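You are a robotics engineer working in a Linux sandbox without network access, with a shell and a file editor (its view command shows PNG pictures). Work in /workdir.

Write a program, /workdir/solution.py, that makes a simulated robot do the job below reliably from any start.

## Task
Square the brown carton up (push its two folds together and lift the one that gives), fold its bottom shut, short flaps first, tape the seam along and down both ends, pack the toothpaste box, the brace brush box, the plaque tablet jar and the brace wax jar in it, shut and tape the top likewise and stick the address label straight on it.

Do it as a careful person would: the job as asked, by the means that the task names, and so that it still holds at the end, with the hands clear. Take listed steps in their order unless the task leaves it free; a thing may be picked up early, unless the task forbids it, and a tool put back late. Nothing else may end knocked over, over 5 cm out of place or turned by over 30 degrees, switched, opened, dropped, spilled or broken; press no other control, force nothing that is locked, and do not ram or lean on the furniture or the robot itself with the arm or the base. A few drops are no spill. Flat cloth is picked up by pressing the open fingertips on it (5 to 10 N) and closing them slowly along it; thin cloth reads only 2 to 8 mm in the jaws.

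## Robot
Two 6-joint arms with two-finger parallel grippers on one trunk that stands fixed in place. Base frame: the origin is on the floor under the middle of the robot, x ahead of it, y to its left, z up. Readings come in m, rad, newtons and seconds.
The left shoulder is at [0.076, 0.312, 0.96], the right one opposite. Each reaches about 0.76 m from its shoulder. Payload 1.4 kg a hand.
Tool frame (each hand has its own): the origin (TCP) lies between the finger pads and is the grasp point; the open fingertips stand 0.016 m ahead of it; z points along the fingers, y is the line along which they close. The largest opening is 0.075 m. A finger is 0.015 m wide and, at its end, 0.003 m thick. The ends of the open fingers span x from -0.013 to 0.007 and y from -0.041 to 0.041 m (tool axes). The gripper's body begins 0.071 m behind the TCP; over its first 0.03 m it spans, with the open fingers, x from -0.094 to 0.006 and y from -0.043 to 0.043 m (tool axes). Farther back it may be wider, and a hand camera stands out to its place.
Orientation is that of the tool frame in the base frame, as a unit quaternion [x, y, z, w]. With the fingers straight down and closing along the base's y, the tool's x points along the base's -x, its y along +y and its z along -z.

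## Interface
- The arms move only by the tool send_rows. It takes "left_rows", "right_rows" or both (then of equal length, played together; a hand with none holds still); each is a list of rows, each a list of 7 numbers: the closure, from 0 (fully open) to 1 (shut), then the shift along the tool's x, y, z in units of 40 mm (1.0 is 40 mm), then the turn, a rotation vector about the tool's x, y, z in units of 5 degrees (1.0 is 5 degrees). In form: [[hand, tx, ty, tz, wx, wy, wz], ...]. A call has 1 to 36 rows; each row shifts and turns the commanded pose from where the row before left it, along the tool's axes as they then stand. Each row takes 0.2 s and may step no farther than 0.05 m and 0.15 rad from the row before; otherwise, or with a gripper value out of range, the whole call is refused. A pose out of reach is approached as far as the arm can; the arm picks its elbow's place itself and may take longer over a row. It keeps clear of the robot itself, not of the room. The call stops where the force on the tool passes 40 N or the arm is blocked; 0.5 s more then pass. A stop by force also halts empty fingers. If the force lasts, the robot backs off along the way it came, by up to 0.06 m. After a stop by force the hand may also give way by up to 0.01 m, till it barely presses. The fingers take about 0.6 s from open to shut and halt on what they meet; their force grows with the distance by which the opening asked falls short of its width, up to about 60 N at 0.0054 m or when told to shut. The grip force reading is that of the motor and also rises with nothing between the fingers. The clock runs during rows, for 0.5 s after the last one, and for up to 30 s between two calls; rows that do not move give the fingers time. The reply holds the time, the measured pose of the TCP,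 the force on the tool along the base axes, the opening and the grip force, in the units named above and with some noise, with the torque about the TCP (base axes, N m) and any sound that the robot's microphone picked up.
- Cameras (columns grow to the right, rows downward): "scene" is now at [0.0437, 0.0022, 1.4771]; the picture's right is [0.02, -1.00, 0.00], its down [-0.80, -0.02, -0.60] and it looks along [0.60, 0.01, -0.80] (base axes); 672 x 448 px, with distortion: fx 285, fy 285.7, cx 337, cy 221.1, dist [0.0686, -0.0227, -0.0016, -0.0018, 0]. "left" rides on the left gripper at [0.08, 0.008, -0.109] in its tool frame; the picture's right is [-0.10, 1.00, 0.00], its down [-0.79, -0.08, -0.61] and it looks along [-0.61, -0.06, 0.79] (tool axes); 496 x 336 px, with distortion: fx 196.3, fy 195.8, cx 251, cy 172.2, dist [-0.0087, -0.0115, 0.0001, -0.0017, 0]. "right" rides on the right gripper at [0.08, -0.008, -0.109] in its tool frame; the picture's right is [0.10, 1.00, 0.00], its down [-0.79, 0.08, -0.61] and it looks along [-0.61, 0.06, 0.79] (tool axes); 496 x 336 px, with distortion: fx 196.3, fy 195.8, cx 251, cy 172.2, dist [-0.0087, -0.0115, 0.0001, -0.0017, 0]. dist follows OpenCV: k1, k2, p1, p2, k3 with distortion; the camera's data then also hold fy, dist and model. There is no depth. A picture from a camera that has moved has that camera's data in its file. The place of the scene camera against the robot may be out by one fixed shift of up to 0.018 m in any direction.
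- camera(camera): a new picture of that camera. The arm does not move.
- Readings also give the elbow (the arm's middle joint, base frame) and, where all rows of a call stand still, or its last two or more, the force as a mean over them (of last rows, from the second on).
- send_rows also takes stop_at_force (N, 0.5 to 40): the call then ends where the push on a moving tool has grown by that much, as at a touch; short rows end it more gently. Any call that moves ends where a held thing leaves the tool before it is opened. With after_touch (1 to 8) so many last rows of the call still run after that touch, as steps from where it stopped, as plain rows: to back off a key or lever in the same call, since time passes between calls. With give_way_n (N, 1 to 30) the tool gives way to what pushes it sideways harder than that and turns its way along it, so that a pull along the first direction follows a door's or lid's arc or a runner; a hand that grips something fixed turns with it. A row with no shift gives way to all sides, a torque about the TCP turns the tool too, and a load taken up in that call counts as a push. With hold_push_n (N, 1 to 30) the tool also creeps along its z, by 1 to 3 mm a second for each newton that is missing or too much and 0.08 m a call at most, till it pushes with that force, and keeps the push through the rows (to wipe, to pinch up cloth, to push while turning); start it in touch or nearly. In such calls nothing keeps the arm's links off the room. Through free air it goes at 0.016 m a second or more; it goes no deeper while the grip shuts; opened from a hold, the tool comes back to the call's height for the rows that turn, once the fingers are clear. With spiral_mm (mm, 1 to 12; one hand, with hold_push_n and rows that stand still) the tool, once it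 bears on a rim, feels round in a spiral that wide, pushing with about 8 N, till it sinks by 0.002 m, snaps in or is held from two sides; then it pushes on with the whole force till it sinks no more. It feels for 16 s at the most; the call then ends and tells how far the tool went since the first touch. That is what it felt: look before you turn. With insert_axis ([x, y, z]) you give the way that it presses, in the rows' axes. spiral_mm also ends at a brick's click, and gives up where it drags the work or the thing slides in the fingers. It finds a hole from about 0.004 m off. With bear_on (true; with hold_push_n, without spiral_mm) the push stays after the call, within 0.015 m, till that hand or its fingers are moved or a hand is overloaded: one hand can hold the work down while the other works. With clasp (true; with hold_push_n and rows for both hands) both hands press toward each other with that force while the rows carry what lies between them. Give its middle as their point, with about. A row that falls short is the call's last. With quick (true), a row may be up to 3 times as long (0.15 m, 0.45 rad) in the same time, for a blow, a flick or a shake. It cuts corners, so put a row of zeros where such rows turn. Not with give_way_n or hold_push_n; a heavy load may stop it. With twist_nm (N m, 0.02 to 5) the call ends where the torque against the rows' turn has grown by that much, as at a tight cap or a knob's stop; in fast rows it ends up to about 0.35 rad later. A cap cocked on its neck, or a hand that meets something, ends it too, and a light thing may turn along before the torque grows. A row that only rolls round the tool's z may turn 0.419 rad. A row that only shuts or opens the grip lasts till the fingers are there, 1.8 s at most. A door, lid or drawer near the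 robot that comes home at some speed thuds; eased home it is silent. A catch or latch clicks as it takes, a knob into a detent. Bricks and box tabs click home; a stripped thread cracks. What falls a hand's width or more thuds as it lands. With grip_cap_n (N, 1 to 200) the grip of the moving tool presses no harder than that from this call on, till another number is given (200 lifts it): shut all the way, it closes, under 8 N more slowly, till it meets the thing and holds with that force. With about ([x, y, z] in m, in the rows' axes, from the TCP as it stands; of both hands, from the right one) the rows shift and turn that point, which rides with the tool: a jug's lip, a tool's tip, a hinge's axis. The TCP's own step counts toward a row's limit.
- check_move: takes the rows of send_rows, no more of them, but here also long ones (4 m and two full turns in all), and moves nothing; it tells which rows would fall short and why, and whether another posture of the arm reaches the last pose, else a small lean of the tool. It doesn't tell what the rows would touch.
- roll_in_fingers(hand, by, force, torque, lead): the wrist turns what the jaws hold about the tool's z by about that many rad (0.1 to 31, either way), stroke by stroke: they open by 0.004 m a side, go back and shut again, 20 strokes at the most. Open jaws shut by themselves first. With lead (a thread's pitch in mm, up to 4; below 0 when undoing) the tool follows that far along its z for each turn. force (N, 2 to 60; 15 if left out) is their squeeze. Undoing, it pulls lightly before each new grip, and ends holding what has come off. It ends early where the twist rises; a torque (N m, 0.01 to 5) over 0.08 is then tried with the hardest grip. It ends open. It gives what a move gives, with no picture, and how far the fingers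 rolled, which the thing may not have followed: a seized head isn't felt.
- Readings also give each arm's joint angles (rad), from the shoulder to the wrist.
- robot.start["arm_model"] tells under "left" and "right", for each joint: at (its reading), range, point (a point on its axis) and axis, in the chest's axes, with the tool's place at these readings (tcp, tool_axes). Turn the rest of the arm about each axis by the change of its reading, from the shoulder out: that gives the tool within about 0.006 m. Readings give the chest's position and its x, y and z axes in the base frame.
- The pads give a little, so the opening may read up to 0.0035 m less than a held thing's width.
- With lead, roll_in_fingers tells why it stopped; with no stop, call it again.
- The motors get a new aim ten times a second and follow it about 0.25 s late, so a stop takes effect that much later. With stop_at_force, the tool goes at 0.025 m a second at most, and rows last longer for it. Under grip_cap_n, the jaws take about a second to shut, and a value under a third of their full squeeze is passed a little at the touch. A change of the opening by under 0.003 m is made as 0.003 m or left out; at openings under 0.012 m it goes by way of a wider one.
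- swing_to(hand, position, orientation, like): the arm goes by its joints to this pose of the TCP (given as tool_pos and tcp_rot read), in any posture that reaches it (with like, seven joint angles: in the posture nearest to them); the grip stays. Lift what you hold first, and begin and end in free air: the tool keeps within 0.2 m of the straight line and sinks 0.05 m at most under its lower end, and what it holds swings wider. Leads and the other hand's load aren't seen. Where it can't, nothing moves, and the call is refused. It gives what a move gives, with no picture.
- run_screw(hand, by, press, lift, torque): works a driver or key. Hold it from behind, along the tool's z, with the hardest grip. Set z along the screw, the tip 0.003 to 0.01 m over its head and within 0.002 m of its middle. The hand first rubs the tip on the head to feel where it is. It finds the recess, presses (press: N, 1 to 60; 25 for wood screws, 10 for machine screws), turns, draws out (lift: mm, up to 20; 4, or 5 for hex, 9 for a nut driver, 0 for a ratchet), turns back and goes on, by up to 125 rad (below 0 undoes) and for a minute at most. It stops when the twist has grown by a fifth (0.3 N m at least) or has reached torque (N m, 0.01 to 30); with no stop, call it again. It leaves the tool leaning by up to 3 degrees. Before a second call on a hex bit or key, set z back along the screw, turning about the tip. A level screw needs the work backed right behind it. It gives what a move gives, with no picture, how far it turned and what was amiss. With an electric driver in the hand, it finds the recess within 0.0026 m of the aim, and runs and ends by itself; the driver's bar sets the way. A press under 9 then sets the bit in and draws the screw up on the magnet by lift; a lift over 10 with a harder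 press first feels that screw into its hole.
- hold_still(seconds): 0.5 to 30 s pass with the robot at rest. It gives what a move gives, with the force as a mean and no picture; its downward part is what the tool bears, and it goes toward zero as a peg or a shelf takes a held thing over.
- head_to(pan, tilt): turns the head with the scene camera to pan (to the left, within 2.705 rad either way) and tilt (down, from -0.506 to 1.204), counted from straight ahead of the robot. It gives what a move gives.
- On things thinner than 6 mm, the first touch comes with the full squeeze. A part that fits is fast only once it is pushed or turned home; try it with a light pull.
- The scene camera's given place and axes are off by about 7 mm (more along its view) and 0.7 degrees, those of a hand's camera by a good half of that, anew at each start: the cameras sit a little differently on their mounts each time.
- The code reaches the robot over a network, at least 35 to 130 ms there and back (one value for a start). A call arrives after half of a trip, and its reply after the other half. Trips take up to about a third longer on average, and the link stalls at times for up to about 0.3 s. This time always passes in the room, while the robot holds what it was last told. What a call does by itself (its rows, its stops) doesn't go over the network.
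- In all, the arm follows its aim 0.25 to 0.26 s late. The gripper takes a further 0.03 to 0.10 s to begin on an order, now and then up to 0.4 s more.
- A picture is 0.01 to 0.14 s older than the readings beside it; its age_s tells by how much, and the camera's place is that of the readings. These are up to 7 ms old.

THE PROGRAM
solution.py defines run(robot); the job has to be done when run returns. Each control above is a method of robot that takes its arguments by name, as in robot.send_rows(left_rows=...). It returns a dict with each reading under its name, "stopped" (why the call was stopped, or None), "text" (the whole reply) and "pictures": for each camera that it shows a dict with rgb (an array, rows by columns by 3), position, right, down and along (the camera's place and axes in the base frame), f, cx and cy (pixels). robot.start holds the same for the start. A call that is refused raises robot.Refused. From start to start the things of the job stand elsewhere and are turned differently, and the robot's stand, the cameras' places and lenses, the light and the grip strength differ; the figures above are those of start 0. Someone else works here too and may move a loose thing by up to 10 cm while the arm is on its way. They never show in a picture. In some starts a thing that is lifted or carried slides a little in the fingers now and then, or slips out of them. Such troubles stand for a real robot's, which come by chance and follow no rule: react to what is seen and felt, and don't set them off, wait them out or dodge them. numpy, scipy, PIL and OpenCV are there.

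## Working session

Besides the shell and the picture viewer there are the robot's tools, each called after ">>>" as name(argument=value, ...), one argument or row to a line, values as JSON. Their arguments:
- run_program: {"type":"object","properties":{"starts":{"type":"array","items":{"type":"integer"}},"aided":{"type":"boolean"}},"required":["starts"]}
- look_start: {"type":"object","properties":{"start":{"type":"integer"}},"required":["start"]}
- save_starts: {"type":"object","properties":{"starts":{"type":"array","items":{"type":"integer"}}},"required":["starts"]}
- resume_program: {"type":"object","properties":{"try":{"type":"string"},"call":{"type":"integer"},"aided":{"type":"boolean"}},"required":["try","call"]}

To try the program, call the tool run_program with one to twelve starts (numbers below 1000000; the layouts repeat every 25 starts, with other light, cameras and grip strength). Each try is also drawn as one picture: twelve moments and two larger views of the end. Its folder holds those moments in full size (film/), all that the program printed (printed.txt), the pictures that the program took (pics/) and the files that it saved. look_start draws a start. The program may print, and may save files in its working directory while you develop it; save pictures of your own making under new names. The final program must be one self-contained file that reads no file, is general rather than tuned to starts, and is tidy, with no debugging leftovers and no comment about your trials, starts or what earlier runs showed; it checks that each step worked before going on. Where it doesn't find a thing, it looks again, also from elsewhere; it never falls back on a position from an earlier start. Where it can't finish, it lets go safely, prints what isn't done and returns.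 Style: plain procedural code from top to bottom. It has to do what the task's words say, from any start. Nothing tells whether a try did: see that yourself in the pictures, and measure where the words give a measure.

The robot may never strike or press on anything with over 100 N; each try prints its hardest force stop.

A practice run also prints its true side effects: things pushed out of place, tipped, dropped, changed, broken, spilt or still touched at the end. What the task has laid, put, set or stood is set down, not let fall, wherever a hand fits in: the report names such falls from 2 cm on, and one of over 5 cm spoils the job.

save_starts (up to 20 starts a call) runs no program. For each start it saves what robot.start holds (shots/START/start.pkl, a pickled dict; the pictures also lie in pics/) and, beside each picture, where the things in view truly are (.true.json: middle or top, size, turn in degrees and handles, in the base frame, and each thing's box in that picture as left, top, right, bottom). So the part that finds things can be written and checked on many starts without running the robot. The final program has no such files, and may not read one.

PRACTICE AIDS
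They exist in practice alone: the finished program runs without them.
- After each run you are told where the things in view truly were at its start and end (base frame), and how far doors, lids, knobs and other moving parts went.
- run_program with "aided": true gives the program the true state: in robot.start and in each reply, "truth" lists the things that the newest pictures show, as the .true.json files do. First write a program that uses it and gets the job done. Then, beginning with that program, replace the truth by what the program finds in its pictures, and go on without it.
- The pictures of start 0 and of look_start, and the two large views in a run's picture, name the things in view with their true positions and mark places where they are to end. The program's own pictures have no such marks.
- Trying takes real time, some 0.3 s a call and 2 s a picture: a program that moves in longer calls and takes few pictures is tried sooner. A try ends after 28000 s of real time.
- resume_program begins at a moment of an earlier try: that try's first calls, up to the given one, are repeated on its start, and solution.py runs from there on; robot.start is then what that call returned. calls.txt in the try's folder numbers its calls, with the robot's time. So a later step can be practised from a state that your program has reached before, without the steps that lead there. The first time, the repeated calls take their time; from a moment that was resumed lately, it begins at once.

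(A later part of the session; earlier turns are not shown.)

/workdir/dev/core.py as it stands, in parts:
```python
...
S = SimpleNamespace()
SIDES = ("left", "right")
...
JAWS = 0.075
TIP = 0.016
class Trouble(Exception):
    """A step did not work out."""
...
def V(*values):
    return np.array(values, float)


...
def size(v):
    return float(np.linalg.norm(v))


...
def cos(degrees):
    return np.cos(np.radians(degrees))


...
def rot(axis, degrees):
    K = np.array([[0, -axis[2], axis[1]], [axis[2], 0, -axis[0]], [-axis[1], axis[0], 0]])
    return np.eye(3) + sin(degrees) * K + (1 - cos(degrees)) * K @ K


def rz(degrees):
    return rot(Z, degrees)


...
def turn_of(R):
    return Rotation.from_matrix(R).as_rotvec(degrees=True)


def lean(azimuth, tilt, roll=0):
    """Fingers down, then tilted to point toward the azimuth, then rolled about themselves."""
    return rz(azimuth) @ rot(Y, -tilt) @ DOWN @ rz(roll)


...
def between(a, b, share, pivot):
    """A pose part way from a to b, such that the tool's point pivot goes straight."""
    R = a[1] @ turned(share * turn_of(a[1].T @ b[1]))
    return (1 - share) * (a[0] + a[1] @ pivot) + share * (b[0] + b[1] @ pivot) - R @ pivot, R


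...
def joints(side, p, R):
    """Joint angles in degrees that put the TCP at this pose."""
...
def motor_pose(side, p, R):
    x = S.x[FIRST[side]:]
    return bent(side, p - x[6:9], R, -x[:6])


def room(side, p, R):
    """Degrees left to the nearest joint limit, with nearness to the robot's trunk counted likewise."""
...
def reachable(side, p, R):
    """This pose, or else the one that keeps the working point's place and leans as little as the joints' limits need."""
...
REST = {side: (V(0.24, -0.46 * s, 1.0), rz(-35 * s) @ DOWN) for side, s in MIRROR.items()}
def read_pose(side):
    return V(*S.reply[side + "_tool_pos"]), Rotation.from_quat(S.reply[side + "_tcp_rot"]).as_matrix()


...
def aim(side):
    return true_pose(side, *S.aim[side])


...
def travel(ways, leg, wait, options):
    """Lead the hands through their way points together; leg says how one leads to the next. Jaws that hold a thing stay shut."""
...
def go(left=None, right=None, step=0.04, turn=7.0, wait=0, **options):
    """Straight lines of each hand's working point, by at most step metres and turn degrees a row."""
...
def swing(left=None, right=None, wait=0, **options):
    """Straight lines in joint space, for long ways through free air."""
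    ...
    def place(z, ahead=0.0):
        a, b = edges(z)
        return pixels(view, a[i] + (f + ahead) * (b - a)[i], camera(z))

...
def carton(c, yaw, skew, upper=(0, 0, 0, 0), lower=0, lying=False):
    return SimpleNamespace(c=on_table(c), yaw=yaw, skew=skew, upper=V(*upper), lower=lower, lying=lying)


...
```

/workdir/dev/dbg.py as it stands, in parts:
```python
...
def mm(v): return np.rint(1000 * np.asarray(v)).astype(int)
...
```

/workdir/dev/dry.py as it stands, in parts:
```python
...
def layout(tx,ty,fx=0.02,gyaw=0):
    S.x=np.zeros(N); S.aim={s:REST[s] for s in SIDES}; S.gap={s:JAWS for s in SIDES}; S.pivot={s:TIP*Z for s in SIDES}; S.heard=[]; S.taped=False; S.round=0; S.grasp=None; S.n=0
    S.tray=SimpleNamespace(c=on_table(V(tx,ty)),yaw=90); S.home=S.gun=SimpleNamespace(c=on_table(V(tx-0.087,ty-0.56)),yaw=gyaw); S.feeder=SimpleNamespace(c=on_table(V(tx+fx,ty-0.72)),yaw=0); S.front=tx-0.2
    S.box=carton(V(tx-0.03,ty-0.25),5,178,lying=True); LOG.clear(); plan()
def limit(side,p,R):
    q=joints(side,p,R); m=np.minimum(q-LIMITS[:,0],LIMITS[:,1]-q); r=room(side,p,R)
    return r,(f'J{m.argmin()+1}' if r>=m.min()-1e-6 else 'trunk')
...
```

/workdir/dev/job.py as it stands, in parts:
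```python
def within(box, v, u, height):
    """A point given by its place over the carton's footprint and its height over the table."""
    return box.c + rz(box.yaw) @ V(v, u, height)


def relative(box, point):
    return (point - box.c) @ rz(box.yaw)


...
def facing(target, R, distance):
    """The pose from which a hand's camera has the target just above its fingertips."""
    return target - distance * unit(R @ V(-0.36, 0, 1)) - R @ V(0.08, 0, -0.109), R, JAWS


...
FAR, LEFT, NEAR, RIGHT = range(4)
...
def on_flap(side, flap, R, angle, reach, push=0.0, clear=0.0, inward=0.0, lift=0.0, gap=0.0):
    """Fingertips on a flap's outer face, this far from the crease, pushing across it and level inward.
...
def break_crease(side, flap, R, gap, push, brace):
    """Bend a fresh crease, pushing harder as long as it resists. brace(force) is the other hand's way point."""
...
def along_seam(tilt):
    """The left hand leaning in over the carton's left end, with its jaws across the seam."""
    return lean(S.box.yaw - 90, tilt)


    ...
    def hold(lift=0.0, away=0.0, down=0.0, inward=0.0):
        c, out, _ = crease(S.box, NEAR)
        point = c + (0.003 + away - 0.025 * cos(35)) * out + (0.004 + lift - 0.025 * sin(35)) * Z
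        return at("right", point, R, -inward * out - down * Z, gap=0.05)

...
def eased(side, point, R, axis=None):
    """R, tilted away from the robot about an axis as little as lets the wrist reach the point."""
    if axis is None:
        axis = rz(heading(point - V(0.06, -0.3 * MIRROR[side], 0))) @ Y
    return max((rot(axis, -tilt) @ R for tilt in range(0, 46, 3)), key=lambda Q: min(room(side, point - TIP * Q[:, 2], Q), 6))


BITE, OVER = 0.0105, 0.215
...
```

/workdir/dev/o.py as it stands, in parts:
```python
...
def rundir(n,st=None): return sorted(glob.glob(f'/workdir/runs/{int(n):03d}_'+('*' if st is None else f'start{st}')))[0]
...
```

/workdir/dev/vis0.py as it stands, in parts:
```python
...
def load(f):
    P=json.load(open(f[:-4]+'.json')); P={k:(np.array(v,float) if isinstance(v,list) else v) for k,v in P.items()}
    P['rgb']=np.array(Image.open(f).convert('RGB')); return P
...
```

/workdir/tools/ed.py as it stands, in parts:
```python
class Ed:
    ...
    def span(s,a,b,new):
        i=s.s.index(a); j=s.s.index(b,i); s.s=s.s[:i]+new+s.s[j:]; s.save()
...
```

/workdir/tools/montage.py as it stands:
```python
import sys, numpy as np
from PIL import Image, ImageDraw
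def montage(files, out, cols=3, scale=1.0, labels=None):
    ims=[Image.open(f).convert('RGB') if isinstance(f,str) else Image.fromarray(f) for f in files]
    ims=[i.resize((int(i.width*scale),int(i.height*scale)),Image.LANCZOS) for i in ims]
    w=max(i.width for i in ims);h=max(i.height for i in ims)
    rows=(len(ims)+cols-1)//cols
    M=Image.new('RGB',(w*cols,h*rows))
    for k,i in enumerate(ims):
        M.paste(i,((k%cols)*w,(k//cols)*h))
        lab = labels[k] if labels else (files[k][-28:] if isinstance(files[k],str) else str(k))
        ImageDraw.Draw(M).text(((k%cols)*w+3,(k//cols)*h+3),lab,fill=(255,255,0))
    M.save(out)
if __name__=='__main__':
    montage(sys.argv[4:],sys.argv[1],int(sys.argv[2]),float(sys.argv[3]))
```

```bash
cd /workdir && for d in runs/090_start9 runs/090_start2 runs/092_start3 runs/094_start14 runs/094_start7 runs/094_start17; do echo == $d; grep -E "bend 0|cradle|far down|MARK (near|far)" $d/log.txt | cut -c1-170 | head -24; done; cat dev/dbg.py
```

```text
== runs/090_start9
[170] MARK near [449  -8] yaw 53.7 skew 92.0 [-5 91 49 93] err [5 3 0] LW=87 |[400 -67 861] -36 90
[174] cradle [-63   7 154] [0 0 0] [-2 -3 14] BBF=-4 FBF=90 FTF=-6 LBF=93 LW=87 RBF=93 |[405 -60 861] -36 90
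[177] bend 0 8.0 13 [ 41   0 223] [-60   7 156] [7 5 2] [-8 -7 15] BBF=20 FBF=90 FTF=-6 LBF=93 LW=87 RBF=92 |[405 -60 861] -36 90
[179] bend 0 8.0 26 [ 32   0 218] [-60   7 156] [5 5 1] [-7 -6 15] BBF=33 FBF=90 FTF=-5 LBF=93 LW=87 RBF=92 |[405 -60 861] -36 90
[181] bend 0 7.5 38 [ 24   0 212] [-61   7 155] [4 4 2] [-6 -7 14] BBF=44 FBF=90 FTF=-5 LBF=93 LW=87 RBF=92 |[405 -61 861] -36 90
[183] bend 0 6.3 45 [ 20  -1 208] [-61   7 155] [4 5 4] [-4 -4 15] BBF=51 FBF=90 FTF=-5 LBF=93 LW=87 RBF=92 |[405 -61 861] -36 90
[185] bend 0 5.7 54 [ 16  -1 202] [-62   8 155] [3 3 4] [-6 -4 15] BBF=59 FBF=90 FTF=-5 LBF=93 LW=87 RBF=92 |[405 -61 861] -36 90
[187] bend 0 5.2 60 [ 14  -1 198] [-62   7 154] [1 3 4] [-4 -4 16] BBF=65 FBF=90 FTF=-5 LBF=93 LW=87 RBF=92 |[405 -61 861] -36 90
[189] far down 90 [-3  0 11] [-1  1 12] BBF=90 BTF=8 FBF=90 FTF=-6 LBF=93 LW=87 RBF=92 |[406 -59 861] -36 90
[197] MARK far [451  -6] yaw 53.4 skew 91.8 [49 90 53 91] err [4 3 0] LW=87 |[402 -65 861] -37 90
[568] MARK near [460  -3] yaw 53.6 skew 87.0 [-4 90 49 90] err [4 2 0]  |[496  54 792] -36 90
[572] cradle [-69   2  86] [0 0 0] [-6 -5 19] BTF=90 LTF=90 LW=87 RTF=90 |[501  57 792] -36 90
[575] bend 0 8.0 16 [ 37   8 160] [-65   2  88] [2 7 1] [-9 -9 17] BTF=90 FTF=19 LTF=90 LW=87 RTF=90 |[501  57 792] -36 90
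[577] bend 0 8.0 31 [ 24   8 154] [-65   2  88] [4 5 2] [-9 -8 18] BTF=90 FTF=34 LTF=90 LW=87 RTF=90 |[501  57 792] -36 90
[579] bend 0 7.0 43 [ 16   8 147] [-65   2  87] [4 4 2] [-8 -7 20] BTF=90 FTF=45 LTF=90 LW=87 RTF=90 |[501  57 792] -36 90
[581] bend 0 5.9 50 [ 12   8 141] [-66   2  87] [1 3 5] [-8 -6 19] BTF=90 FTF=53 LTF=90 LW=87 RTF=90 |[501  57 792] -36 90
[583] bend 0 5.2 56 [  9   8 136] [-66   2  86] [1 2 5] [-8 -5 18] BTF=90 FTF=59 LTF=90 LW=87 RTF=90 |[501  57 792] -36 90
[585] bend 0 6.2 69 [  4   8 126] [-67   2  86] [0 3 4] [-6 -5 18] BTF=90 FTF=70 LTF=90 LW=87 RTF=90 |[501  57 792] -36 90
[587] far down 91 [-4 -3  8] [-5 -3 16] BTF=90 FTF=90 LTF=90 LW=87 RTF=90 |[501  58 792] -36 90
[595] MARK far [465   0] yaw 53.7 skew 87.8 [48 89 54 91] err [4 1 0]  |[501  58 792] -36 90
== runs/090_start2
[203] MARK near [462 -10] yaw 53.3 skew 92.0 [-6 91 49 92] err [-9 -4  0]  |[426 -62 861] -36 90
[207] cradle [-66   9 154] [ 2 -1  1] [-3 -2 14] BBF=-4 FBF=90 FTF=-6 LBF=93 LW=87 RBF=92 |[432 -54 861] -36 90
[210] bend 0 8.0 19 [ 36  -2 223] [-55   7 156] [2 7 1] [-3 -3 11] BBF=17 FBF=90 LBF=93 LW=87 RBF=91 |[428 -61 861] -36 90
[212] bend 0 8.0 36 [ 22  -2 217] [-56   7 156] [5 5 1] [-5 -5 12] BBF=34 FBF=90 LBF=93 LW=87 RBF=91 |[428 -61 861] -36 90
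[214] bend 0 6.5 48 [ 15  -1 210] [-57   7 155] [2 3 5] [-3 -3 13] BBF=46 FBF=90 LBF=93 LW=87 RBF=91 |[428 -61 861] -36 90
[216] bend 0 5.4 58 [ 10  -1 202] [-58   7 154] [2 3 5] [-3 -2 14] BBF=57 FBF=90 LBF=93 LW=87 RBF=91 |[428 -61 861] -36 90
[218] far down 92 [-3 -1 11] [2 1 9] BBF=90 FBF=90 LBF=93 LW=87 RBF=91 |[428 -61 861] -36 90
[226] MARK far [463 -10] yaw 53.4 skew 91.7 [49 91 53 90] err [-8 -4  0]  |[426 -63 861] -36 90
[530] MARK near [463 -15] yaw 53.4 skew 87.1 [-2 90 50 91] err [-9 -5  0]  |[512  49 792] -36 90
[534] cradle [-66   1  85] [ 0 -1  1] [-7 -5 18] BTF=90 LTF=92 LW=87 RTF=92 |[519  54 792] -36 90
[537] bend 0 8.0 17 [ 36   5 159] [-55   0  86] [3 6 0] [-4 -4 11] BTF=90 FTF=21 LTF=92 LW=87 RTF=92 |[519  54 792] -36 90
[539] bend 0 8.0 34 [ 22   5 151] [-54   0  86] [4 4 3] [-4 -5 12] BTF=90 FTF=37 LTF=92 LW=87 RTF=92 |[519  54 792] -36 90
[541] bend 0 6.6 47 [ 15   5 143] [-56   0  85] [2 3 5] [-4 -4 13] BTF=90 FTF=49 LTF=92 LW=87 RTF=92 |[519  54 792] -36 90
[543] bend 0 5.5 55 [ 10   5 137] [-56   0  85] [2 2 5] [-4 -3 15] BTF=90 FTF=57 LTF=92 LW=87 RTF=92 |[519  54 792] -36 90
[545] bend 0 5.2 63 [  7   5 131] [-56   0  85] [-1  4  5] [-1 -2 11] BTF=90 FTF=63 LTF=92 LW=87 RTF=92 |[519  54 792] -36 90
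[547] far down 93 [-2 -3 10] [1 1 9] BTF=90 FTF=90 LTF=91 LW=87 RTF=92 |[519  54 792] -36 90
[555] MARK far [470 -11] yaw 53.3 skew 87.6 [48 89 53 90] err [-9 -5  0]  |[519  54 792] -36 90
== runs/092_start3
[178] MARK near [461 -10] yaw 53.3 skew 91.8 [-4 90 50 92] err [-9 -2  0]  |[425 -64 861] -36 90
[182] cradle [-62   9 153] [ 1 -1  1] [-3 -2 14] BBF=-3 FBF=90 FTF=-4 LBF=91 LW=87 RBF=91 |[430 -58 861] -36 90
[185] bend 0 8.0 13 [ 42   0 223] [-59   9 155] [6 5 0] [-8 -8 14] BBF=19 FBF=90 FTF=-5 LBF=91 LW=87 RBF=91 |[430 -58 861] -36 90
[187] bend 0 8.0 25 [ 32   0 218] [-59   8 155] [7 5 3] [-6 -6 14] BBF=32 FBF=90 FTF=-5 LBF=91 LW=87 RBF=91 |[430 -58 861] -36 90
[189] bend 0 7.5 40 [ 23   1 211] [-59   9 155] [5 4 4] [-6 -5 14] BBF=45 FBF=90 FTF=-5 LBF=91 LW=87 RBF=91 |[430 -58 861] -36 90
[191] bend 0 6.1 48 [ 19   1 205] [-60   9 154] [4 3 3] [-6 -4 16] BBF=53 FBF=90 FTF=-5 LBF=91 LW=87 RBF=91 |[430 -58 861] -36 90
[193] bend 0 5.3 55 [ 17   0 201] [-61   9 154] [5 3 5] [-6 -4 15] BBF=60 FBF=90 FTF=-5 LBF=91 LW=87 RBF=91 |[430 -58 861] -36 90
[195] bend 0 6.2 65 [ 14   1 194] [-61   9 153] [1 4 4] [-5 -3 15] BBF=68 FBF=90 FTF=-5 LBF=91 LW=87 RBF=91 |[431 -58 861] -36 90
[197] far down 92 [-4  0  9] [-2  0 12] BBF=90 BTF=5 FBF=90 FTF=-6 LBF=91 LW=87 RBF=91 |[431 -56 861] -36 90
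[205] MARK far [463  -7] yaw 53.3 skew 91.6 [49 89 53 90] err [-9 -1  0]  |[428 -62 861] -36 90
[488] MARK near [466 -11] yaw 52.4 skew 86.7 [-3 90 49 90] err [-9 -3  0]  |[515  51 792] -37 90
[492] cradle [-67   3  84] [0 0 0] [-6 -4 19] BTF=90 FTF=-2 LTF=91 LW=87 RTF=91 |[521  55 792] -37 90
[495] bend 0 8.0 20 [ 33   5 158] [-63   1  87] [4 6 2] [-8 -8 16] BTF=90 FTF=23 LTF=91 LW=87 RTF=91 |[521  55 792] -37 90
[497] bend 0 8.0 38 [ 19   5 150] [-63   2  87] [5 4 3] [-8 -7 17] BTF=90 FTF=40 LTF=91 LW=87 RTF=91 |[521  55 792] -37 90
[499] bend 0 6.3 49 [ 13   5 142] [-64   2  86] [3 2 4] [-5 -4 16] BTF=90 FTF=51 LTF=91 LW=87 RTF=91 |[521  55 792] -37 90
[501] bend 0 5.3 56 [  9   5 136] [-65   2  85] [3 2 5] [-7 -4 17] BTF=90 FTF=57 LTF=91 LW=87 RTF=91 |[521  55 792] -37 90
[503] bend 0 5.2 64 [  5   5 130] [-65   2  85] [1 2 4] [-6 -5 17] BTF=90 FTF=64 LTF=91 LW=87 RTF=91 |[521  55 792] -37 90
[505] far down 92 [-2 -4  9] [-5 -4 14] BTF=90 FTF=90 LTF=91 LW=87 RTF=91 |[521  55 792] -37 90
[513] MARK far [471  -6] yaw 52.4 skew 86.8 [49 88 53 89] err [-9 -2  0]  |[521  55 792] -37 90
== runs/094_start14
[180] MARK near [459 -14] yaw 53.3 skew 91.9 [-5 89 49 91] err [ 0 -3  0]  |[415 -67 861] -36 90
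[184] cradle [-64   9 154] [2 0 1] [-3 -2 14] BBF=-4 FBF=90 FTF=-5 LBF=91 LW=87 RBF=91 |[420 -60 861] -36 90
[187] bend 0 8.0 14 [ 41  -1 222] [-61   9 156] [ 2  8 -2] [-7 -6 15] BBF=20 FBF=90 FTF=-6 LBF=91 LW=87 RBF=91 |[420 -60 861] -36 90
[189] bend 0 8.0 26 [ 32  -1 218] [-60   9 156] [4 4 1] [-7 -7 16] BBF=30 FBF=90 FTF=-6 LBF=91 LW=87 RBF=91 |[420 -60 861] -36 90
[191] bend 0 7.5 35 [ 27  -1 214] [-61   9 156] [4 5 3] [-5 -4 14] BBF=38 FBF=90 FTF=-6 LBF=91 LW=87 RBF=91 |[420 -60 861] -36 90
[193] bend 0 6.6 43 [ 22  -1 209] [-61   9 156] [4 4 4] [-6 -5 15] BBF=46 FBF=90 FTF=-6 LBF=91 LW=87 RBF=91 |[420 -60 861] -36 90
[195] bend 0 5.9 45 [ 21  -1 207] [-62   9 155] [4 3 3] [-4 -4 15] BBF=48 FBF=90 FTF=-6 LBF=91 LW=87 RBF=91 |[420 -60 861] -36 90
[197] bend 0 6.7 52 [ 17  -1 203] [-62   9 155] [3 3 5] [-5 -5 14] BBF=54 FBF=90 FTF=-6 LBF=91 LW=87 RBF=91 |[420 -60 861] -36 90
[199] bend 0 7.2 63 [ 13  -1 196] [-62   9 155] [3 2 4] [-4 -2 14] BBF=64 FBF=90 FTF=-6 LBF=91 LW=87 RBF=91 |[420 -60 861] -36 90
[201] far down 93 [-1 -2  8] [-2  0 11] BBF=90 BTF=3 FBF=90 FTF=-7 LBF=91 LW=87 RBF=91 |[421 -59 861] -36 90
[209] MARK far [462 -11] yaw 53.6 skew 91.4 [48 89 53 91] err [ 1 -3  0]  |[417 -64 861] -36 90
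[520] MARK near [469 -11] yaw 52.8 skew 87.0 [-3 90 48 89] err [ 1 -4  0]  |[509  53 792] -37 90
[524] cradle [-71   7  86] [ 0  0 -1] [-5 -5 17] BTF=90 FTF=-2 LTF=91 LW=87 RTF=90 |[509  53 792] -37 90
[527] bend 0 8.0 21 [ 33   5 158] [-63   5  88] [2 6 1] [-6 -6 14] BTF=90 FTF=17 LTF=91 LW=87 RTF=90 |[509  53 792] -37 90
[529] bend 0 7.9 38 [ 18   5 151] [-63   5  87] [5 3 4] [-6 -6 14] BTF=90 FTF=34 LTF=91 LW=87 RTF=90 |[509  53 792] -37 90
[531] bend 0 6.3 48 [ 12   5 144] [-63   5  87] [3 2 4] [-5 -6 15] BTF=90 FTF=43 LTF=91 LW=87 RTF=90 |[509  53 792] -37 90
[533] bend 0 5.4 55 [  7   5 139] [-64   5  86] [3 2 6] [-5 -4 15] BTF=90 FTF=51 LTF=91 LW=87 RTF=90 |[509  53 792] -37 90
[535] bend 0 6.2 63 [  3   5 133] [-64   5  86] [1 2 5] [-6 -6 15] BTF=90 FTF=59 LTF=91 LW=87 RTF=90 |[509  53 792] -37 90
[537] far down 92 [-2 -3  8] [-3 -2 12] BTF=90 FTF=90 LTF=91 LW=87 RTF=90 |[509  53 792] -37 90
[545] MARK far [470 -11] yaw 52.7 skew 87.6 [49 88 53 91] err [ 2 -5  0]  |[509  53 792] -37 90
== runs/094_start7
[188] MARK near [462  17] yaw 53.8 skew 91.8 [-4 90 49 93] err [-1  2  0] LBF=93 LW=87 |[418 -41 861] -37 90
[192] cradle [-67   6 154] [1 0 1] [-5 -3 15] BBF=-4 FBF=90 FTF=-7 LBF=93 LW=87 RBF=92 |[425 -33 861] -37 90
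[195] bend 0 8.0 17 [ 38  -3 224] [-59   6 156] [ 2  8 -1] [-7 -5 13] BBF=22 FBF=90 FTF=-6 LBF=93 LW=87 RBF=92 |[424 -33 861] -36 90
[197] bend 0 8.0 33 [ 26  -3 218] [-59   6 156] [4 5 2] [-5 -5 12] BBF=37 FBF=90 FTF=-6 LBF=93 LW=87 RBF=92 |[424 -34 861] -36 90
[199] bend 0 6.8 47 [ 17  -3 209] [-60   5 155] [6 3 4] [-4 -3 13] BBF=50 FBF=90 FTF=-6 LBF=93 LW=87 RBF=92 |[424 -34 861] -36 90
[201] bend 0 5.5 54 [ 14  -3 204] [-61   5 154] [2 2 5] [-4 -4 14] BBF=56 FBF=90 FTF=-6 LBF=93 LW=87 RBF=92 |[424 -34 861] -36 90
[203] bend 0 5.2 62 [ 11  -3 198] [-61   4 154] [2 2 5] [-2 -2 14] BBF=64 FBF=90 FTF=-6 LBF=93 LW=87 RBF=92 |[424 -34 861] -36 90
[205] far down 92 [-2 -2  9] [ 0  0 10] BBF=90 FBF=90 FTF=-6 LBF=93 LW=87 RBF=92 |[424 -34 861] -36 90
[213] MARK far [464  20] yaw 54.3 skew 91.5 [49 90 54 91] err [-1  2  0] LBF=92 LW=87 |[420 -38 861] -36 90
[502] MARK near [460  16] yaw 53.6 skew 87.0 [-2 89 49 91] err [-2  3  0]  |[501  72 792] -37 90
[506] cradle [-64   0  86] [0 0 0] [-4 -4 17] BTF=90 LTF=91 LW=87 RTF=91 |[510  77 792] -37 90
[509] bend 0 8.0 20 [ 33   1 159] [-56   0  87] [3 6 0] [-4 -5 12] BTF=90 FTF=25 LTF=91 LW=87 RTF=91 |[510  77 792] -37 90
[528] cradle [-77  -5  84] [1 0 0] [-9 -6 21] BTF=90 FTF=23 LTF=91 LW=87 RTF=91 |[491  70 792] -37 90
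[546] cradle [-75   1  83] [1 1 1] [-7 -6 21] BTF=90 FTF=23 LTF=91 LW=87 RTF=91 |[502  78 792] -37 90
[549] bend 0 8.0 44 [  8   6 153] [-61   0  88] [1 4 1] [-6 -6 16] BTF=90 FTF=50 LTF=91 LW=87 RTF=91 |[502  79 792] -37 90
[551] bend 0 5.7 80 [-25  20 124] [-63   0  86] [0 1 2] [-4 -5 16] BTF=90 FTF=24 LTF=91 LW=87 RTF=91 |[502  79 792] -37 90
[553] far down 91 [-5 -2 15] [-2 -2 13] BTF=90 FTF=24 LTF=91 LW=87 RTF=91 |[502  79 792] -37 90
[573] cradle [-72   2  84] [0 0 1] [-6 -6 19] BTF=90 FTF=24 LTF=91 LW=87 RTF=91 |[513  89 792] -36 90
[576] bend 0 8.0 45 [  6   7 153] [-61   0  88] [3 1 3] [-5 -7 15] BTF=90 FTF=27 LTF=91 LW=87 RTF=91 |[513  90 792] -36 90
[578] bend 0 5.7 76 [-19  15 128] [-55  -1  85] [2 2 4] [-2 -2 14] BTF=90 FTF=24 LTF=91 LW=87 RTF=91 |[519  94 792] -37 90
[580] far down 92 [-5  0 13] [3 1 9] BTF=90 FTF=24 LTF=91 LW=87 RTF=91 |[519  94 792] -37 90
== runs/094_start17
[170] MARK near [465 -64] yaw 53.6 skew 91.9 [-5 89 49 90] err [ 7 -2  0] FBF=48 |[ 413 -118  861] -36 90
[174] cradle [-62   8 154] [1 0 1] [-3 -3 14] BBF=-4 FBF=90 FTF=-6 LBF=91 LW=87 RBF=91 |[ 420 -109  861] -36 90
[177] bend 0 8.0 20 [ 34   1 225] [-58   8 156] [ 2  8 -1] [-7 -7 15] BBF=29 FBF=90 FTF=-7 LBF=91 LW=87 RBF=91 |[ 421 -109  861] -36 90
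[179] bend 0 8.0 42 [ 19   1 214] [-58   8 156] [1 5 2] [-6 -6 15] BBF=49 FBF=90 FTF=-7 LBF=91 LW=87 RBF=91 |[ 421 -109  861] -36 90
[181] bend 0 6.0 56 [ 12   1 203] [-60   8 155] [3 3 4] [-6 -4 16] BBF=61 FBF=90 FTF=-8 LBF=91 LW=87 RBF=91 |[ 421 -109  861] -36 90
[183] bend 0 5.2 69 [  8   1 193] [-60   8 155] [3 1 4] [-4 -3 14] BBF=72 FBF=90 FTF=-8 LBF=91 LW=87 RBF=91 |[ 421 -108  861] -36 90
[185] far down 92 [-3 -1  8] [-3 -2 12] BBF=90 BTF=9 FBF=90 FTF=-9 LBF=91 LW=87 RBF=91 |[ 422 -107  861] -36 90
[193] MARK far [469 -60] yaw 53.4 skew 91.8 [49 89 53 90] err [ 6 -2  0] FBF=53 |[ 418 -114  861] -36 90

# ================================================================ development harness
import pickle, base64, zlib, time, copy
np.set_printoptions(precision=3, suppress=True, linewidth=200)
SNAP = {}; TRUTH = {}; PICS = []; MASKS = []
def snapshot():
    d = {k: v for k, v in vars(S).items() if k not in ("robot", "view", "seen")}
    d["reply"] = {k: v for k, v in S.reply.items() if k.startswith(("left", "right", "text"))}
    return pickle.dumps(d)
class Counted:
    def __init__(s, r): s._r = r; s.Refused = r.Refused; s.start = r.start
    def __getattr__(s, k):
        f = getattr(s._r, k)
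        def g(**kw):
            SNAP[S.n] = snapshot(); S.n += 1
            r = f(**kw)
            if r.get("truth"):
                S.seen = r["truth"]
                for t in r["truth"]: TRUTH[t["name"]] = t
            if k == "camera":
                P = dict(r["pictures"][kw["camera"]]); P["rgb"] = cv2.imencode(".png", P["rgb"])[1]
                PICS.append(dict(n=S.n, name=kw["camera"], P=P, truth=r.get("truth"), S=SNAP[S.n - 1]))
            if k == "send_rows":
                odd = [l for l in r["text"].split("\n") if l and not l.startswith(("left_", "right_", "chest", "head", "t:", "left joints", "right joints", "heard: rip", "heard: snap", "truth", "stops so far"))]
                if r["stopped"] or odd: say("!!", r["stopped"] or "", " / ".join(odd)[:300])
            return r
        return g
def mm(v): return np.rint(1000 * np.asarray(v)).astype(int)
def force(side): return V(*S.reply[side + "_contact_force"])
LOG = []
def say(*a):
    if "robot" in vars(S): LOG.append(" ".join(map(str, (f"[{S.n}]",) + a)))
    else: print(f"[{S.n}]", *a)
def flaps():
    tr = {t["name"][13:]: t for t in getattr(S, "seen", []) if t["name"].startswith("brown carton")}
    out = " ".join(f"{''.join(w[0] for w in k.split()).upper()}={t['now']:.0f}" for k, t in sorted(tr.items()) if "now" in t and abs(t["now"]) >= 1.5 and k not in ("back wall", "right wall") and not ("bottom" in k and t["now"] > 89.4 and getattr(S, "round", 0) == 1))
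    if "" in tr: out += f" |{mm(tr['']['centre'])} {tr['']['yaw']:.0f} {tr['']['tilt']}"
    return out
def tr(*a):
    if "truth" not in S.robot.start: return say(*a)
    S.robot.camera(camera="scene"); say(*a, np.rint(force("left")).astype(int), np.rint(force("right")).astype(int), flaps())
def mark(name):
    b = S.box; seen = {t["name"][13:]: t for t in getattr(S, "seen", []) if t["name"].startswith("brown carton")}
    q = carton_quads(b); walls = q[::3].mean(1)
    e = [min((walls - t["centre"] for t in [t]).__next__(), key=size) for k, t in seen.items() if k in ("", "back wall", "left wall", "right wall")]
    say("MARK", name, mm(b.c[:2]), f"yaw {b.yaw:.1f} skew {b.skew:.1f}", np.rint(b.upper).astype(int), "err", mm(np.median(e, 0)) if e else "", flaps())
_sight = sight
def sight(view, shape, brown=True):
    r = _sight(view, shape, brown)
    if view.name != "scene": say(f"  sight {view.name} {r.score:.0f}/{r.share:.2f}/{r.count}", mm(r.z[:3]), np.round(r.z[3:6], 1), mm(r.z[6:8] - S.x[N:N + 2]))
    return r
def run(robot):
    if BLOB:
        for k, v in pickle.loads(zlib.decompress(base64.b64decode(BLOB))).items(): setattr(S, k, v)
        S.reply = getattr(S, "reply", robot.start)
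        if isinstance(S.heard, str): S.heard = []
    else: begin(robot)
    S.n = getattr(S, "n", 0); S.robot = Counted(robot)
    try: main()
    except Exception as e:
        import traceback; say("FAILED", repr(e), [f"{f.name}:{f.lineno}" for f in traceback.extract_tb(e.__traceback__)][1:]); print(LOG[-1][:400])
    finally:
        open("log.txt", "w").write("\n".join(LOG) + "\n")
        SNAP[S.n] = snapshot(); pickle.dump(SNAP, open("snap.pkl", "wb")); pickle.dump(PICS, open("pics.pkl", "wb"))
def peek(side):
    """true minus calibrated reading of the tips, by the hand camera"""
    v = look(side); b = S.box; prior = np.diag(np.r_[[0.006] * 3, [2] * 3, [1e-4] * 2, 0.01, 2, [25] * 4] ** 2)
    t = {k["name"][13:]: k for k in S.seen if k["name"].startswith("brown carton")}
    r = fit(v, shape_of(b), np.zeros(14), prior); d = r.z[:3] + np.cross(np.radians(r.z[3:6]), tips(side) - v.p)
    say("  peek", side, f"{r.share:.2f}/{r.count}", mm(rz(b.yaw).T @ d), np.round(r.z[3:6], 1), np.rint(r.z[9:]))
def show_tape():
    b = S.box; h = on_top(0, 0)[2] - TABLE
    swing(left=facing(within(b, 0, 0.1, h - 0.01), lean(b.yaw - 90 - 25, 40, -30), 0.2), wait=1); look("left"); rest()
    swing(right=facing(within(b, 0, -0.1, h - 0.01), lean(b.yaw + 90 - 60, 40, -30), 0.2), wait=1); look("right"); rest()
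def where():
    h = "".join(w[0] for w in S.heard)
    return mm(relative(S.box, held_gun()[0] - on_top(0, 0) + S.box.c)), h
def lab():
    t = TRUTH.get("address label")
    return (mm(relative(S.box, V(*t["centre"]))), round(wrap(t["yaw"] - S.box.yaw, 180)), t["tilt"], t["foot_top_z"]) if t else ()
def frames(e):
    import traceback
    return " ".join(f"{f.name}:{f.lineno}" for f in traceback.extract_tb(e.__traceback__) if f.name not in ("attempt", "require", "play", "travel", "go", "<lambda>"))
```

```bash
cd /workdir && cat dev/balls.py; cat tools/final.py; cat tools/ed.py; ls runs/094_start7 | head; ls runs/094_start7/film | head -20; du -sh runs; df -h . | tail -1
```

```text
"""offline sphere model; exec after o.py"""
def hand_balls(w):
    b=[(x,s*(w/2+y),z,r) for s in (1,-1) for x,y,z,r in ((-0.002,0.002,0.011,0.006),(-0.007,0.004,-0.006,0.012),(-0.016,0.006,-0.03,0.02),(-0.012,0.01,-0.055,0.018),(-0.042,0.01,-0.053,0.02),(-0.072,0.012,-0.066,0.018))]
    b+=[(x,y,-0.08,0.02) for x in (-0.076,-0.044,-0.012) for y in (-0.028,0.028)]
    b+=[(-0.044,0,z,0.033) for z in (-0.105,-0.135,-0.165,-0.19)]+[(0.09,0,-0.118,0.022),(0.015,0,-0.125,0.012),(0.045,0,-0.125,0.012)]
    return np.array(b)
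def placed(b,p,R): return np.c_[p+b[:,:3]@R.T,b[:,3]]
def arm_balls(side,p,R,w=0):
    j2,j3,j4,wr=links(side,joints(side,p,R))[2][1:5]
    L=[np.r_[a+(b-a)*f,r] for a,b,n,r in ((j2,j3,6,0.05),(j3,j4,6,0.045),(j4,wr,2,0.045)) for f in np.linspace(0,1,n)]
    return np.vstack([placed(hand_balls(w or 0),p,R),L])
GUNB=np.array([(x,-0.018,0,0.015) for x in np.arange(-0.143,-0.02,0.02)]+[(0.03+0.027*np.cos(a),0.012+0.027*np.sin(a),0,0.03) for a in np.arange(6)*np.pi/3]+[(0.141,-0.05,z,0.015) for z in (-0.016,0.012)]+[(0.11,-0.035,z,0.02) for z in (-0.012,0.008)]+[(0.08,-0.02,z,0.022) for z in (-0.01,0.008)])-V(0.141,-0.05,0,0)
def apart(A,B): return (np.linalg.norm(A[:,None,:3]-B[None,:,:3],axis=2)-A[:,None,3]-B[None,:,3]).min()
POLE=np.array([(0,0,z,0.04) for z in np.arange(0.9,1.45,0.04)])
def from_box(A,box,h,half=(0.0735,0.1035)):
    q=(A[:,:3]-box.c-h/2*Z)@rz(box.yaw); return (np.linalg.norm(np.maximum(abs(q)-V(*half,h/2),0),axis=1)-A[:,3]).min()
# final.py [out] : the program without the development traces
import re,sys,ast
src=open('/workdir/dev/core.py').read()+open('/workdir/dev/job.py').read()
src='\n'.join(re.sub(r'; (tr\(|say\(|mark\(|S\.round).*','',l) for l in src.split('\n'))
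src=re.sub(r'except Trouble as trouble:\n\s+pass\n','except Trouble:\n',src)
tree=ast.parse(src)
import builtins
names={n.id for n in ast.walk(tree) if isinstance(n,ast.Name) and isinstance(n.ctx,ast.Load)}
bound={n.id for n in ast.walk(tree) if isinstance(n,ast.Name) and isinstance(n.ctx,ast.Store)}|{n.name for n in ast.walk(tree) if isinstance(n,(ast.FunctionDef,ast.ClassDef,ast.ExceptHandler))}|{n.arg for n in ast.walk(tree) if isinstance(n,ast.arg)}|{(a.asname or a.name) for n in ast.walk(tree) if isinstance(n,(ast.Import,ast.ImportFrom)) for a in n.names}
print('undefined:',names-bound-set(dir(builtins)),'unused:',bound-names-{None,'_','run'},'lines:',src.count('\n'),'longest:',max(map(len,src.split('\n'))))
open(sys.argv[1] if len(sys.argv)>1 else '/workdir/solution.py','w').write(src)
class Ed:
    def __init__(s,p): s.p='/workdir/dev/'+p+'.py'; s.s=open(s.p).read()
    def __call__(s,a,b,n=1):
        assert s.s.count(a)==n,(a,s.s.count(a)); s.s=s.s.replace(a,b); s.save()
    def span(s,a,b,new):
        i=s.s.index(a); j=s.s.index(b,i); s.s=s.s[:i]+new+s.s[j:]; s.save()
    def save(s): open(s.p,'w').write(s.s)
calls.txt
film
film.png
log.txt
pics
pics.pkl
printed.txt
snap.pkl
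solution.py
00_0s.png
01_467s.png
02_676s.png
03_806s.png
04_854s.png
05_955s.png
06_1008s.png
07_1053s.png
08_1097s.png
09_1125s.png
10_1160s.png
11_1187s.png
2.8G	runs
/dev/vda        252G  4.3G   77G   6% /
```

```bash
cd /workdir && python3 - <<'E'
import re,glob,numpy as np
for d in ['090_start9','090_start2','092_start3','094_start14','094_start7','094_start17']:
    L=open(f'runs/{d}/log.txt').read().split('\n'); out={}; rnd=0
    for l in L:
        if 'MARK tumble' in l: rnd=1
        m=re.match(r'\[\d+\] bend (\d) ([\d.]+) (-?\d+) \[(.*?)\]',l)
        if m:
            f=int(m[1]); v,u,z=map(int,m[4].split()); h=(171.5 if rnd==0 else 102.7)-(0 if f%2==0 else 3.8)
            r={0:(v+20-70),2:-(v+70),1:u+27.5-100,3:-(u-27.5+100)}[f]
            out.setdefault((rnd,f),[]).append(f'{m[3]}:{np.hypot(r,z-h):.0f}@{m[2]}')
    print(d)
    for k,v in out.items(): print('  ',k,' '.join(v[:9]))
E
```

```text
090_start9
   (0, 3) 19:60@6.0 33:59@6.0 43:59@5.1 53:58@4.4 63:57@3.9
   (0, 1) 19:67@6.0 33:65@6.0 42:64@5.1 49:63@4.5 56:61@4.0 65:60@4.9
   (0, 2) 16:68@8.0 31:64@8.0 44:61@7.0 56:59@5.8 70:58@5.2
   (0, 0) 13:52@8.0 26:50@8.0 38:48@7.5 45:47@6.3 54:46@5.7 60:45@5.2
   (1, 3) 19:63@6.0 36:61@6.0 49:59@4.9 60:58@4.0
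   (1, 1) 15:65@6.0 27:63@6.0 37:62@5.5 46:61@4.8 54:60@4.2 62:58@3.9
   (1, 2) 19:70@8.0 33:68@8.0 45:67@6.8 55:66@5.7 64:66@5.2
   (1, 0) 16:59@8.0 31:58@8.0 43:56@7.0 50:54@5.9 56:53@5.2 69:52@6.2
090_start2
   (0, 3) 19:59@6.0 31:58@6.0 39:56@5.2 44:54@4.7 50:51@5.4 59:51@5.9
   (0, 1) 20:65@6.0 33:64@6.0 45:62@5.1 53:61@4.3 59:59@3.9
   (0, 2) 16:67@8.0 30:63@8.0 42:61@7.1 53:60@5.9 65:58@5.2
   (0, 0) 19:53@8.0 36:53@8.0 48:52@6.5 58:50@5.4
   (1, 3) 19:62@6.0 38:60@6.0 53:58@4.8 67:57@3.9
   (1, 1) 18:66@6.0 31:64@6.0 42:62@5.3 51:61@4.5 61:59@3.9
   (1, 2) 17:64@8.0 33:55@8.0 48:55@6.8 65:54@5.4
   (1, 0) 17:58@8.0 34:56@8.0 47:53@6.6 55:53@5.5 63:51@5.2
092_start3
   (0, 3) 20:59@6.0 33:59@6.0 44:58@5.1 53:56@4.3 60:56@3.9
   (0, 1) 18:66@6.0 31:64@6.0 40:63@5.3 48:62@4.6 54:61@4.1 63:59@4.9
   (0, 2) 18:67@8.0 33:64@8.0 46:61@6.8 59:60@5.6
   (0, 0) 13:52@8.0 25:50@8.0 40:48@7.5 48:46@6.1 55:44@5.3 65:42@6.2
   (1, 3) 18:61@6.0 34:60@6.0 47:59@5.0 60:58@4.1
   (1, 1) 17:64@6.0 32:62@6.0 44:61@5.2 55:60@4.3 67:58@3.9
   (1, 2) 18:68@8.0 32:68@8.0 45:67@6.9 56:65@5.7 66:65@5.2
   (1, 0) 20:58@8.0 38:57@8.0 49:54@6.3 56:53@5.3 64:53@5.2
094_start14
   (0, 3) 20:59@6.0 32:60@6.0 44:59@5.1 50:53@4.3 59:53@4.9
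   (0, 1) 20:66@6.0 33:65@6.0 42:64@5.1 50:64@4.4 57:63@3.9 63:62@3.9
   (0, 2) 17:68@8.0 31:63@8.0 44:60@6.9 56:59@5.8 70:57@5.2
   (0, 0) 14:51@8.0 26:50@8.0 35:48@7.5 43:47@6.6 45:46@5.9 52:46@6.7 63:44@7.2
   (1, 3) 20:66@6.0 39:65@6.0 53:63@4.7 63:63@3.9
   (1, 1) 17:65@6.0 31:63@6.0 44:62@5.2 53:60@4.4 61:59@3.9
   (1, 2) 17:69@8.0 32:67@8.0 44:66@6.9 55:65@5.7 65:65@5.2
   (1, 0) 21:58@8.0 38:58@7.9 48:56@6.3 55:56@5.4 63:56@6.2
094_start7
   (0, 3) 19:61@6.0 32:61@6.0 42:59@5.2 49:58@4.5 61:57@5.0
   (0, 1) 20:66@6.0 34:65@6.0 44:63@5.0 52:62@4.3 60:62@3.9
   (0, 2) 15:67@8.0 28:64@8.0 39:63@7.2 49:61@6.2 60:61@5.3
   (0, 0) 17:54@8.0 33:52@8.0 47:50@6.8 54:48@5.5 62:47@5.2
   (1, 3) 19:61@6.0 36:60@6.0 51:58@4.9 64:55@3.9
   (1, 1) 19:64@6.0 35:63@6.0 48:61@5.0 60:59@4.0
   (1, 2) 19:66@8.0 35:66@8.0 49:65@6.6 62:64@5.3
   (1, 0) 20:59@8.0 44:66@8.0 80:78@5.7 45:67@8.0 76:73@5.7
094_start17
   (0, 3) 19:59@6.0 32:59@6.0 42:57@5.2 49:52@4.5 57:52@5.0 65:51@4.9
   (0, 1) 19:69@6.0 33:66@6.0 41:65@5.1 48:64@4.5 56:62@5.1 64:61@4.9
   (0, 2) 15:64@8.0 29:64@8.0 41:62@7.2 54:60@6.0 66:58@5.2
   (0, 0) 20:56@8.0 42:53@8.0 56:49@6.0 69:47@5.2
```

```bash
cd /workdir && cp dev/core.py tmp/core_94.py && cp dev/job.py tmp/job_94.py && python3 - <<'E'
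import sys; sys.path.insert(0,'tools')
from ed import Ed
c=Ed('core'); j=Ed('job')
c.span('def play(','def travel(','''def short_steps(paths):
    """The paths with further poses put in wherever a step is longer than a row may be."""
    now, steps = dict(S.aim), {side: [] for side in paths}
    for stage in zip(*paths.values()):
        count = 1 + int(max(max(size(p - now[side][0]) / 0.048, size(turn_of(now[side][1].T @ R)) / 8.4)
                            for side, (p, R, _) in zip(paths, stage)))
        for side, (p, R, gap) in zip(paths, stage):
            steps[side] += [(*between(now[side], (p, R), k / count, np.zeros(3)), gap) for k in range(1, count + 1)]
            now[side] = p, R
    return steps


def play(paths, excuses=3, **options):
    """Send equally long paths of (position, rotation, gap), as the motors reckon them, for one or both hands.

    The path goes on after a row that fell a little short, and after empty fingers have brushed something.
    """
    paths = short_steps(paths)
    for first in range(0, max(map(len, paths.values())), 36):
        rows, ends = {}, {}
        for side, path in paths.items():
            p, R = S.aim[side]
            rows[side + "_rows"] = []
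            for q, Q, gap in path[first:first + 36]:
                row = [1 - gap / JAWS, *(R.T @ (q - p) / 0.04), *(turn_of(R.T @ Q) / 5)]
                rows[side + "_rows"].append([float(value) for value in row])
                p, R = q, Q
            ends[side] = (p, R), gap
        try:
            S.reply = S.robot.send_rows(**rows, **options)
        except S.robot.Refused as reason:
            raise Trouble(f"a move was refused ({reason})")
        text, stopped = S.reply["text"], S.reply["stopped"]
        S.heard += re.findall(r"\\b(rip|snap)\\b", text)
        cut = stopped or ("out of reach" in text and "out of reach")
        for side, (end, gap) in ends.items():
            S.aim[side], S.gap[side] = read_pose(side) if cut else end, gap
        if cut:
            short = re.search(r"row (\\d+) \\(.*short by ([\\d.]+) m", text)
            emptied = re.search(r"row (\\d+) \\((\\w+) hand\\): the held thing left", cut)
            if excuses and short and not stopped and float(short[2]) < 0.015:
                done = int(short[1])
            elif excuses and emptied and not S.held[emptied[2]]:
                done = int(emptied[1]) - 1
            else:
                if emptied:
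                    S.held[emptied[2]] = None
                raise Trouble(f"a move was cut short ({cut})")
            return play({side: path[first + done:] or path[-1:] for side, path in paths.items()}, excuses - 1, **options)


''')
c('''            paths[side] += [(*place(k / count), now[side][2]) for k in range(1, count + 1)]''',
  '''            poses = [reachable(side, *motor_pose(side, *place(k / count))) for k in range(1, count + 1)]
            paths[side] += [(p, R, now[side][2]) for p, R in poses]''')
j('''    other, angle, most = SIDES[side == "left"], 0, push + 6
    go(**{side: on_flap(side, flap, R, 0, 0.057, gap=gap), other: brace(0)}, step=0.005)''','''    other, angle, most = SIDES[side == "left"], max(S.box.upper[flap], 0), push + 6
    go(**{side: on_flap(side, flap, R, angle, 0.054, gap=gap), other: brace(0)}, step=0.005)''')
j("angle + 12, 0.057, force","angle + 12, 0.054, force")
j('''def on_far_flap(angle, reach, **how):
    return on_flap("left", FAR, along_seam(30), angle, reach, gap=0.04, **how)
''','''def astride_far_flap():
    """The left hand over the far flap, leaning away from the right one."""
    return rot(rz(S.box.yaw) @ Y, 12) @ along_seam(30)


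def on_far_flap(angle, reach, **how):
    return on_flap("left", FAR, astride_far_flap(), angle, reach, gap=0.04, **how)
''')
j('''point = c + (0.003 + away - 0.025 * cos(35)) * out''','''point = c + (0.01 + away - 0.025 * cos(35)) * out''')
j('''right=hold(0.09, 0.02))''','''right=hold(0.09, 0.013))''')
j('''right=hold(0.05, 0.015), step=0.02)''','''right=hold(0.05, 0.008), step=0.02)''')
j('''[hold(0.02, 0.014, 3), hold(0.003, 0.01, 10), hold(down=14)]''','''[hold(0.02, 0.007, 3), hold(0.003, 0.003, 10), hold(down=14)]''')
j('''break_crease("left", FAR, along_seam(30), 0.04, 8, lambda force: hold(down=14, inward=0.8 * force))''','''break_crease("left", FAR, astride_far_flap(), 0.04, 8, lambda force: hold(down=14, inward=max(force - 4, 0)))''')
j('''[hold(0.01, 0.005, 5), hold(0.04, 0.015), hold(0.09, 0.03)]''','''[hold(0.01, 0, 5), hold(0.04, 0.008), hold(0.09, 0.023)]''')
j("point = within(S.box, 0, -0.02, OVER + 0.015)","point = within(S.box, 0, 0.04, OVER + 0.015)")
E
cat > tmp/t1.py <<'E'
exec(open('/workdir/dev/dry.py').read())
T=[(.51,.24),(.46,.24),(.56,.34),(.46,.29),(.51,.29),(.41,.24),(.56,.24),(.46,.19)]
for az,t,d in ((-20,15,.36),(-45,10,.36),(-45,25,.33),(-30,30,.33),(-30,20,.3),(-20,25,.3),(-90,10,.3)):
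    out=[]
    for tx,ty in T:
        layout(tx,ty); out.append('%.0f%s'%limit('left',*facing(S.tray.c-0.04*X,lean(az,t),d)[:2]))
    print(az,t,d,out)
for tx,ty in T:
    layout(tx,ty); S.box=carton(S.stand+0.02*X,10,87,lower=90)
    point = within(S.box, 0, 0.04, OVER + 0.015); R=eased("left", point, lean(S.box.yaw - 90, 0))
    p=point-TIP*R[:,2]; cam=p+R@V(.08,.008,-.109)
    top=R@V(0.04,0,0.997); print(tx,ty,limit('left',p,R),round(np.degrees(np.arccos(-R[2,2]))),mm(relative(S.box,cam)),mm(relative(S.box,cam+top*(cam[2]-.775)/-top[2])))
layout(.56,.34); S.box=carton(S.bench.c,54,87,lower=90); print(astride_far_flap()[:,2]@rz(54))
E
python3 tmp/t1.py
```

```text
-20 15 0.36 ['33J4', '33J4', '28J4', '32J4', '32J4', '31J4', '30J4', '33J4']
-45 10 0.36 ['21J4', '23J4', '12J4', '22J4', '20J4', '24J4', '16J4', '24J4']
-45 25 0.33 ['44J4', '44J4', '34J4', '40J4', '40J4', '41J4', '42J4', '48J4']
-30 30 0.33 ['38trunk', '35J3', '51J4', '38trunk', '38trunk', '28J3', '55J3', '34J3']
-30 20 0.3 ['49J4', '48trunk', '41J4', '48J4', '47J4', '41J3', '46J4', '48trunk']
-20 25 0.3 ['40trunk', '39trunk', '53J4', '39trunk', '40trunk', '31J3', '57J4', '39trunk']
-90 10 0.3 ['20J4', '25J4', '6J4', '23J4', '18J4', '28J4', '11J4', '26J4']
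0.51 0.24 (np.float64(8.032199079705194), 'J4') 12 [ -9 138 342] [ 36 104  35]
0.46 0.24 (np.float64(8.032199079705194), 'J4') 12 [ -9 138 342] [ 36 104  35]
0.56 0.34 (np.float64(7.2487408092172245), 'J4') 12 [-11 136 343] [ 39 107  35]
0.46 0.29 (np.float64(6.8230115299184035), 'J4') 9 [ -6 133 346] [ 31 112  35]
0.51 0.29 (np.float64(6.8230115299184035), 'J4') 9 [ -6 133 346] [ 31 112  35]
0.41 0.24 (np.float64(8.032199079705194), 'J4') 12 [ -9 138 342] [ 36 104  35]
0.56 0.24 (np.float64(8.430226866260426), 'J4') 15 [-14 141 338] [44 98 35]
0.46 0.19 (np.float64(13.231211020670685), 'J4') 18 [-15 148 331] [46 86 35]
[-0.18  -0.5   -0.847]
```

```bash
cd /workdir && grep -n "MISHAP" runs/094_start17/log.txt | cut -c1-260; cat > tmp/t1.py <<'E'
exec(open('/workdir/dev/o.py').read())
snap=pickle.load(open(rundir(94,17)+'/snap.pkl','rb'))
n=max(snap)
for k,v in pickle.loads(snap[n]).items(): setattr(S,k,v)
for d in (0.08,0.04):
    g=facing(S.tray.c - d * X, lean(-20, 15), 0.36); print(g[0],joints('left',*g[:2]),room('left',*g[:2]))
S.aim['left']=motor_pose('left',*REST['left'])
def play(paths,**o):
    now=S.aim['left']
    for p,R,g in paths['left']: print(mm(size(p-now[0])),round(size(turn_of(now[1].T@R)),1),end=' | '); now=p,R
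swing(left=facing(S.tray.c - 0.08 * X, lean(-20, 15), 0.36))
E
python3 tmp/t1.py
```

```text
148:[380] MISHAP the brace wax jar is not in the carton pack:1475
155:[392] MISHAP a move was refused (row 21 steps farther than a row can; nothing moved) pack:1471 locate:1411 swing:300
162:[402] MISHAP a move was refused (row 21 steps farther than a row can; nothing moved) pack:1471 locate:1411 swing:300
169:[412] MISHAP a move was refused (row 21 steps farther than a row can; nothing moved) pack:1471 locate:1411 swing:300
[0.293 0.224 0.951] [ 18.135 -10.007 119.555  55.46   89.517  -1.802] 29.95837485473338
[0.333 0.224 0.951] [ 15.609  -1.545 111.986  54.601  88.865  -4.242] 30.762985260375146
31 7.1 | 31 7.1 | 31 7.1 | 31 7.1 | 31 7.1 | 31 7.1 | 31 7.1 | 31 7.1 | 
```

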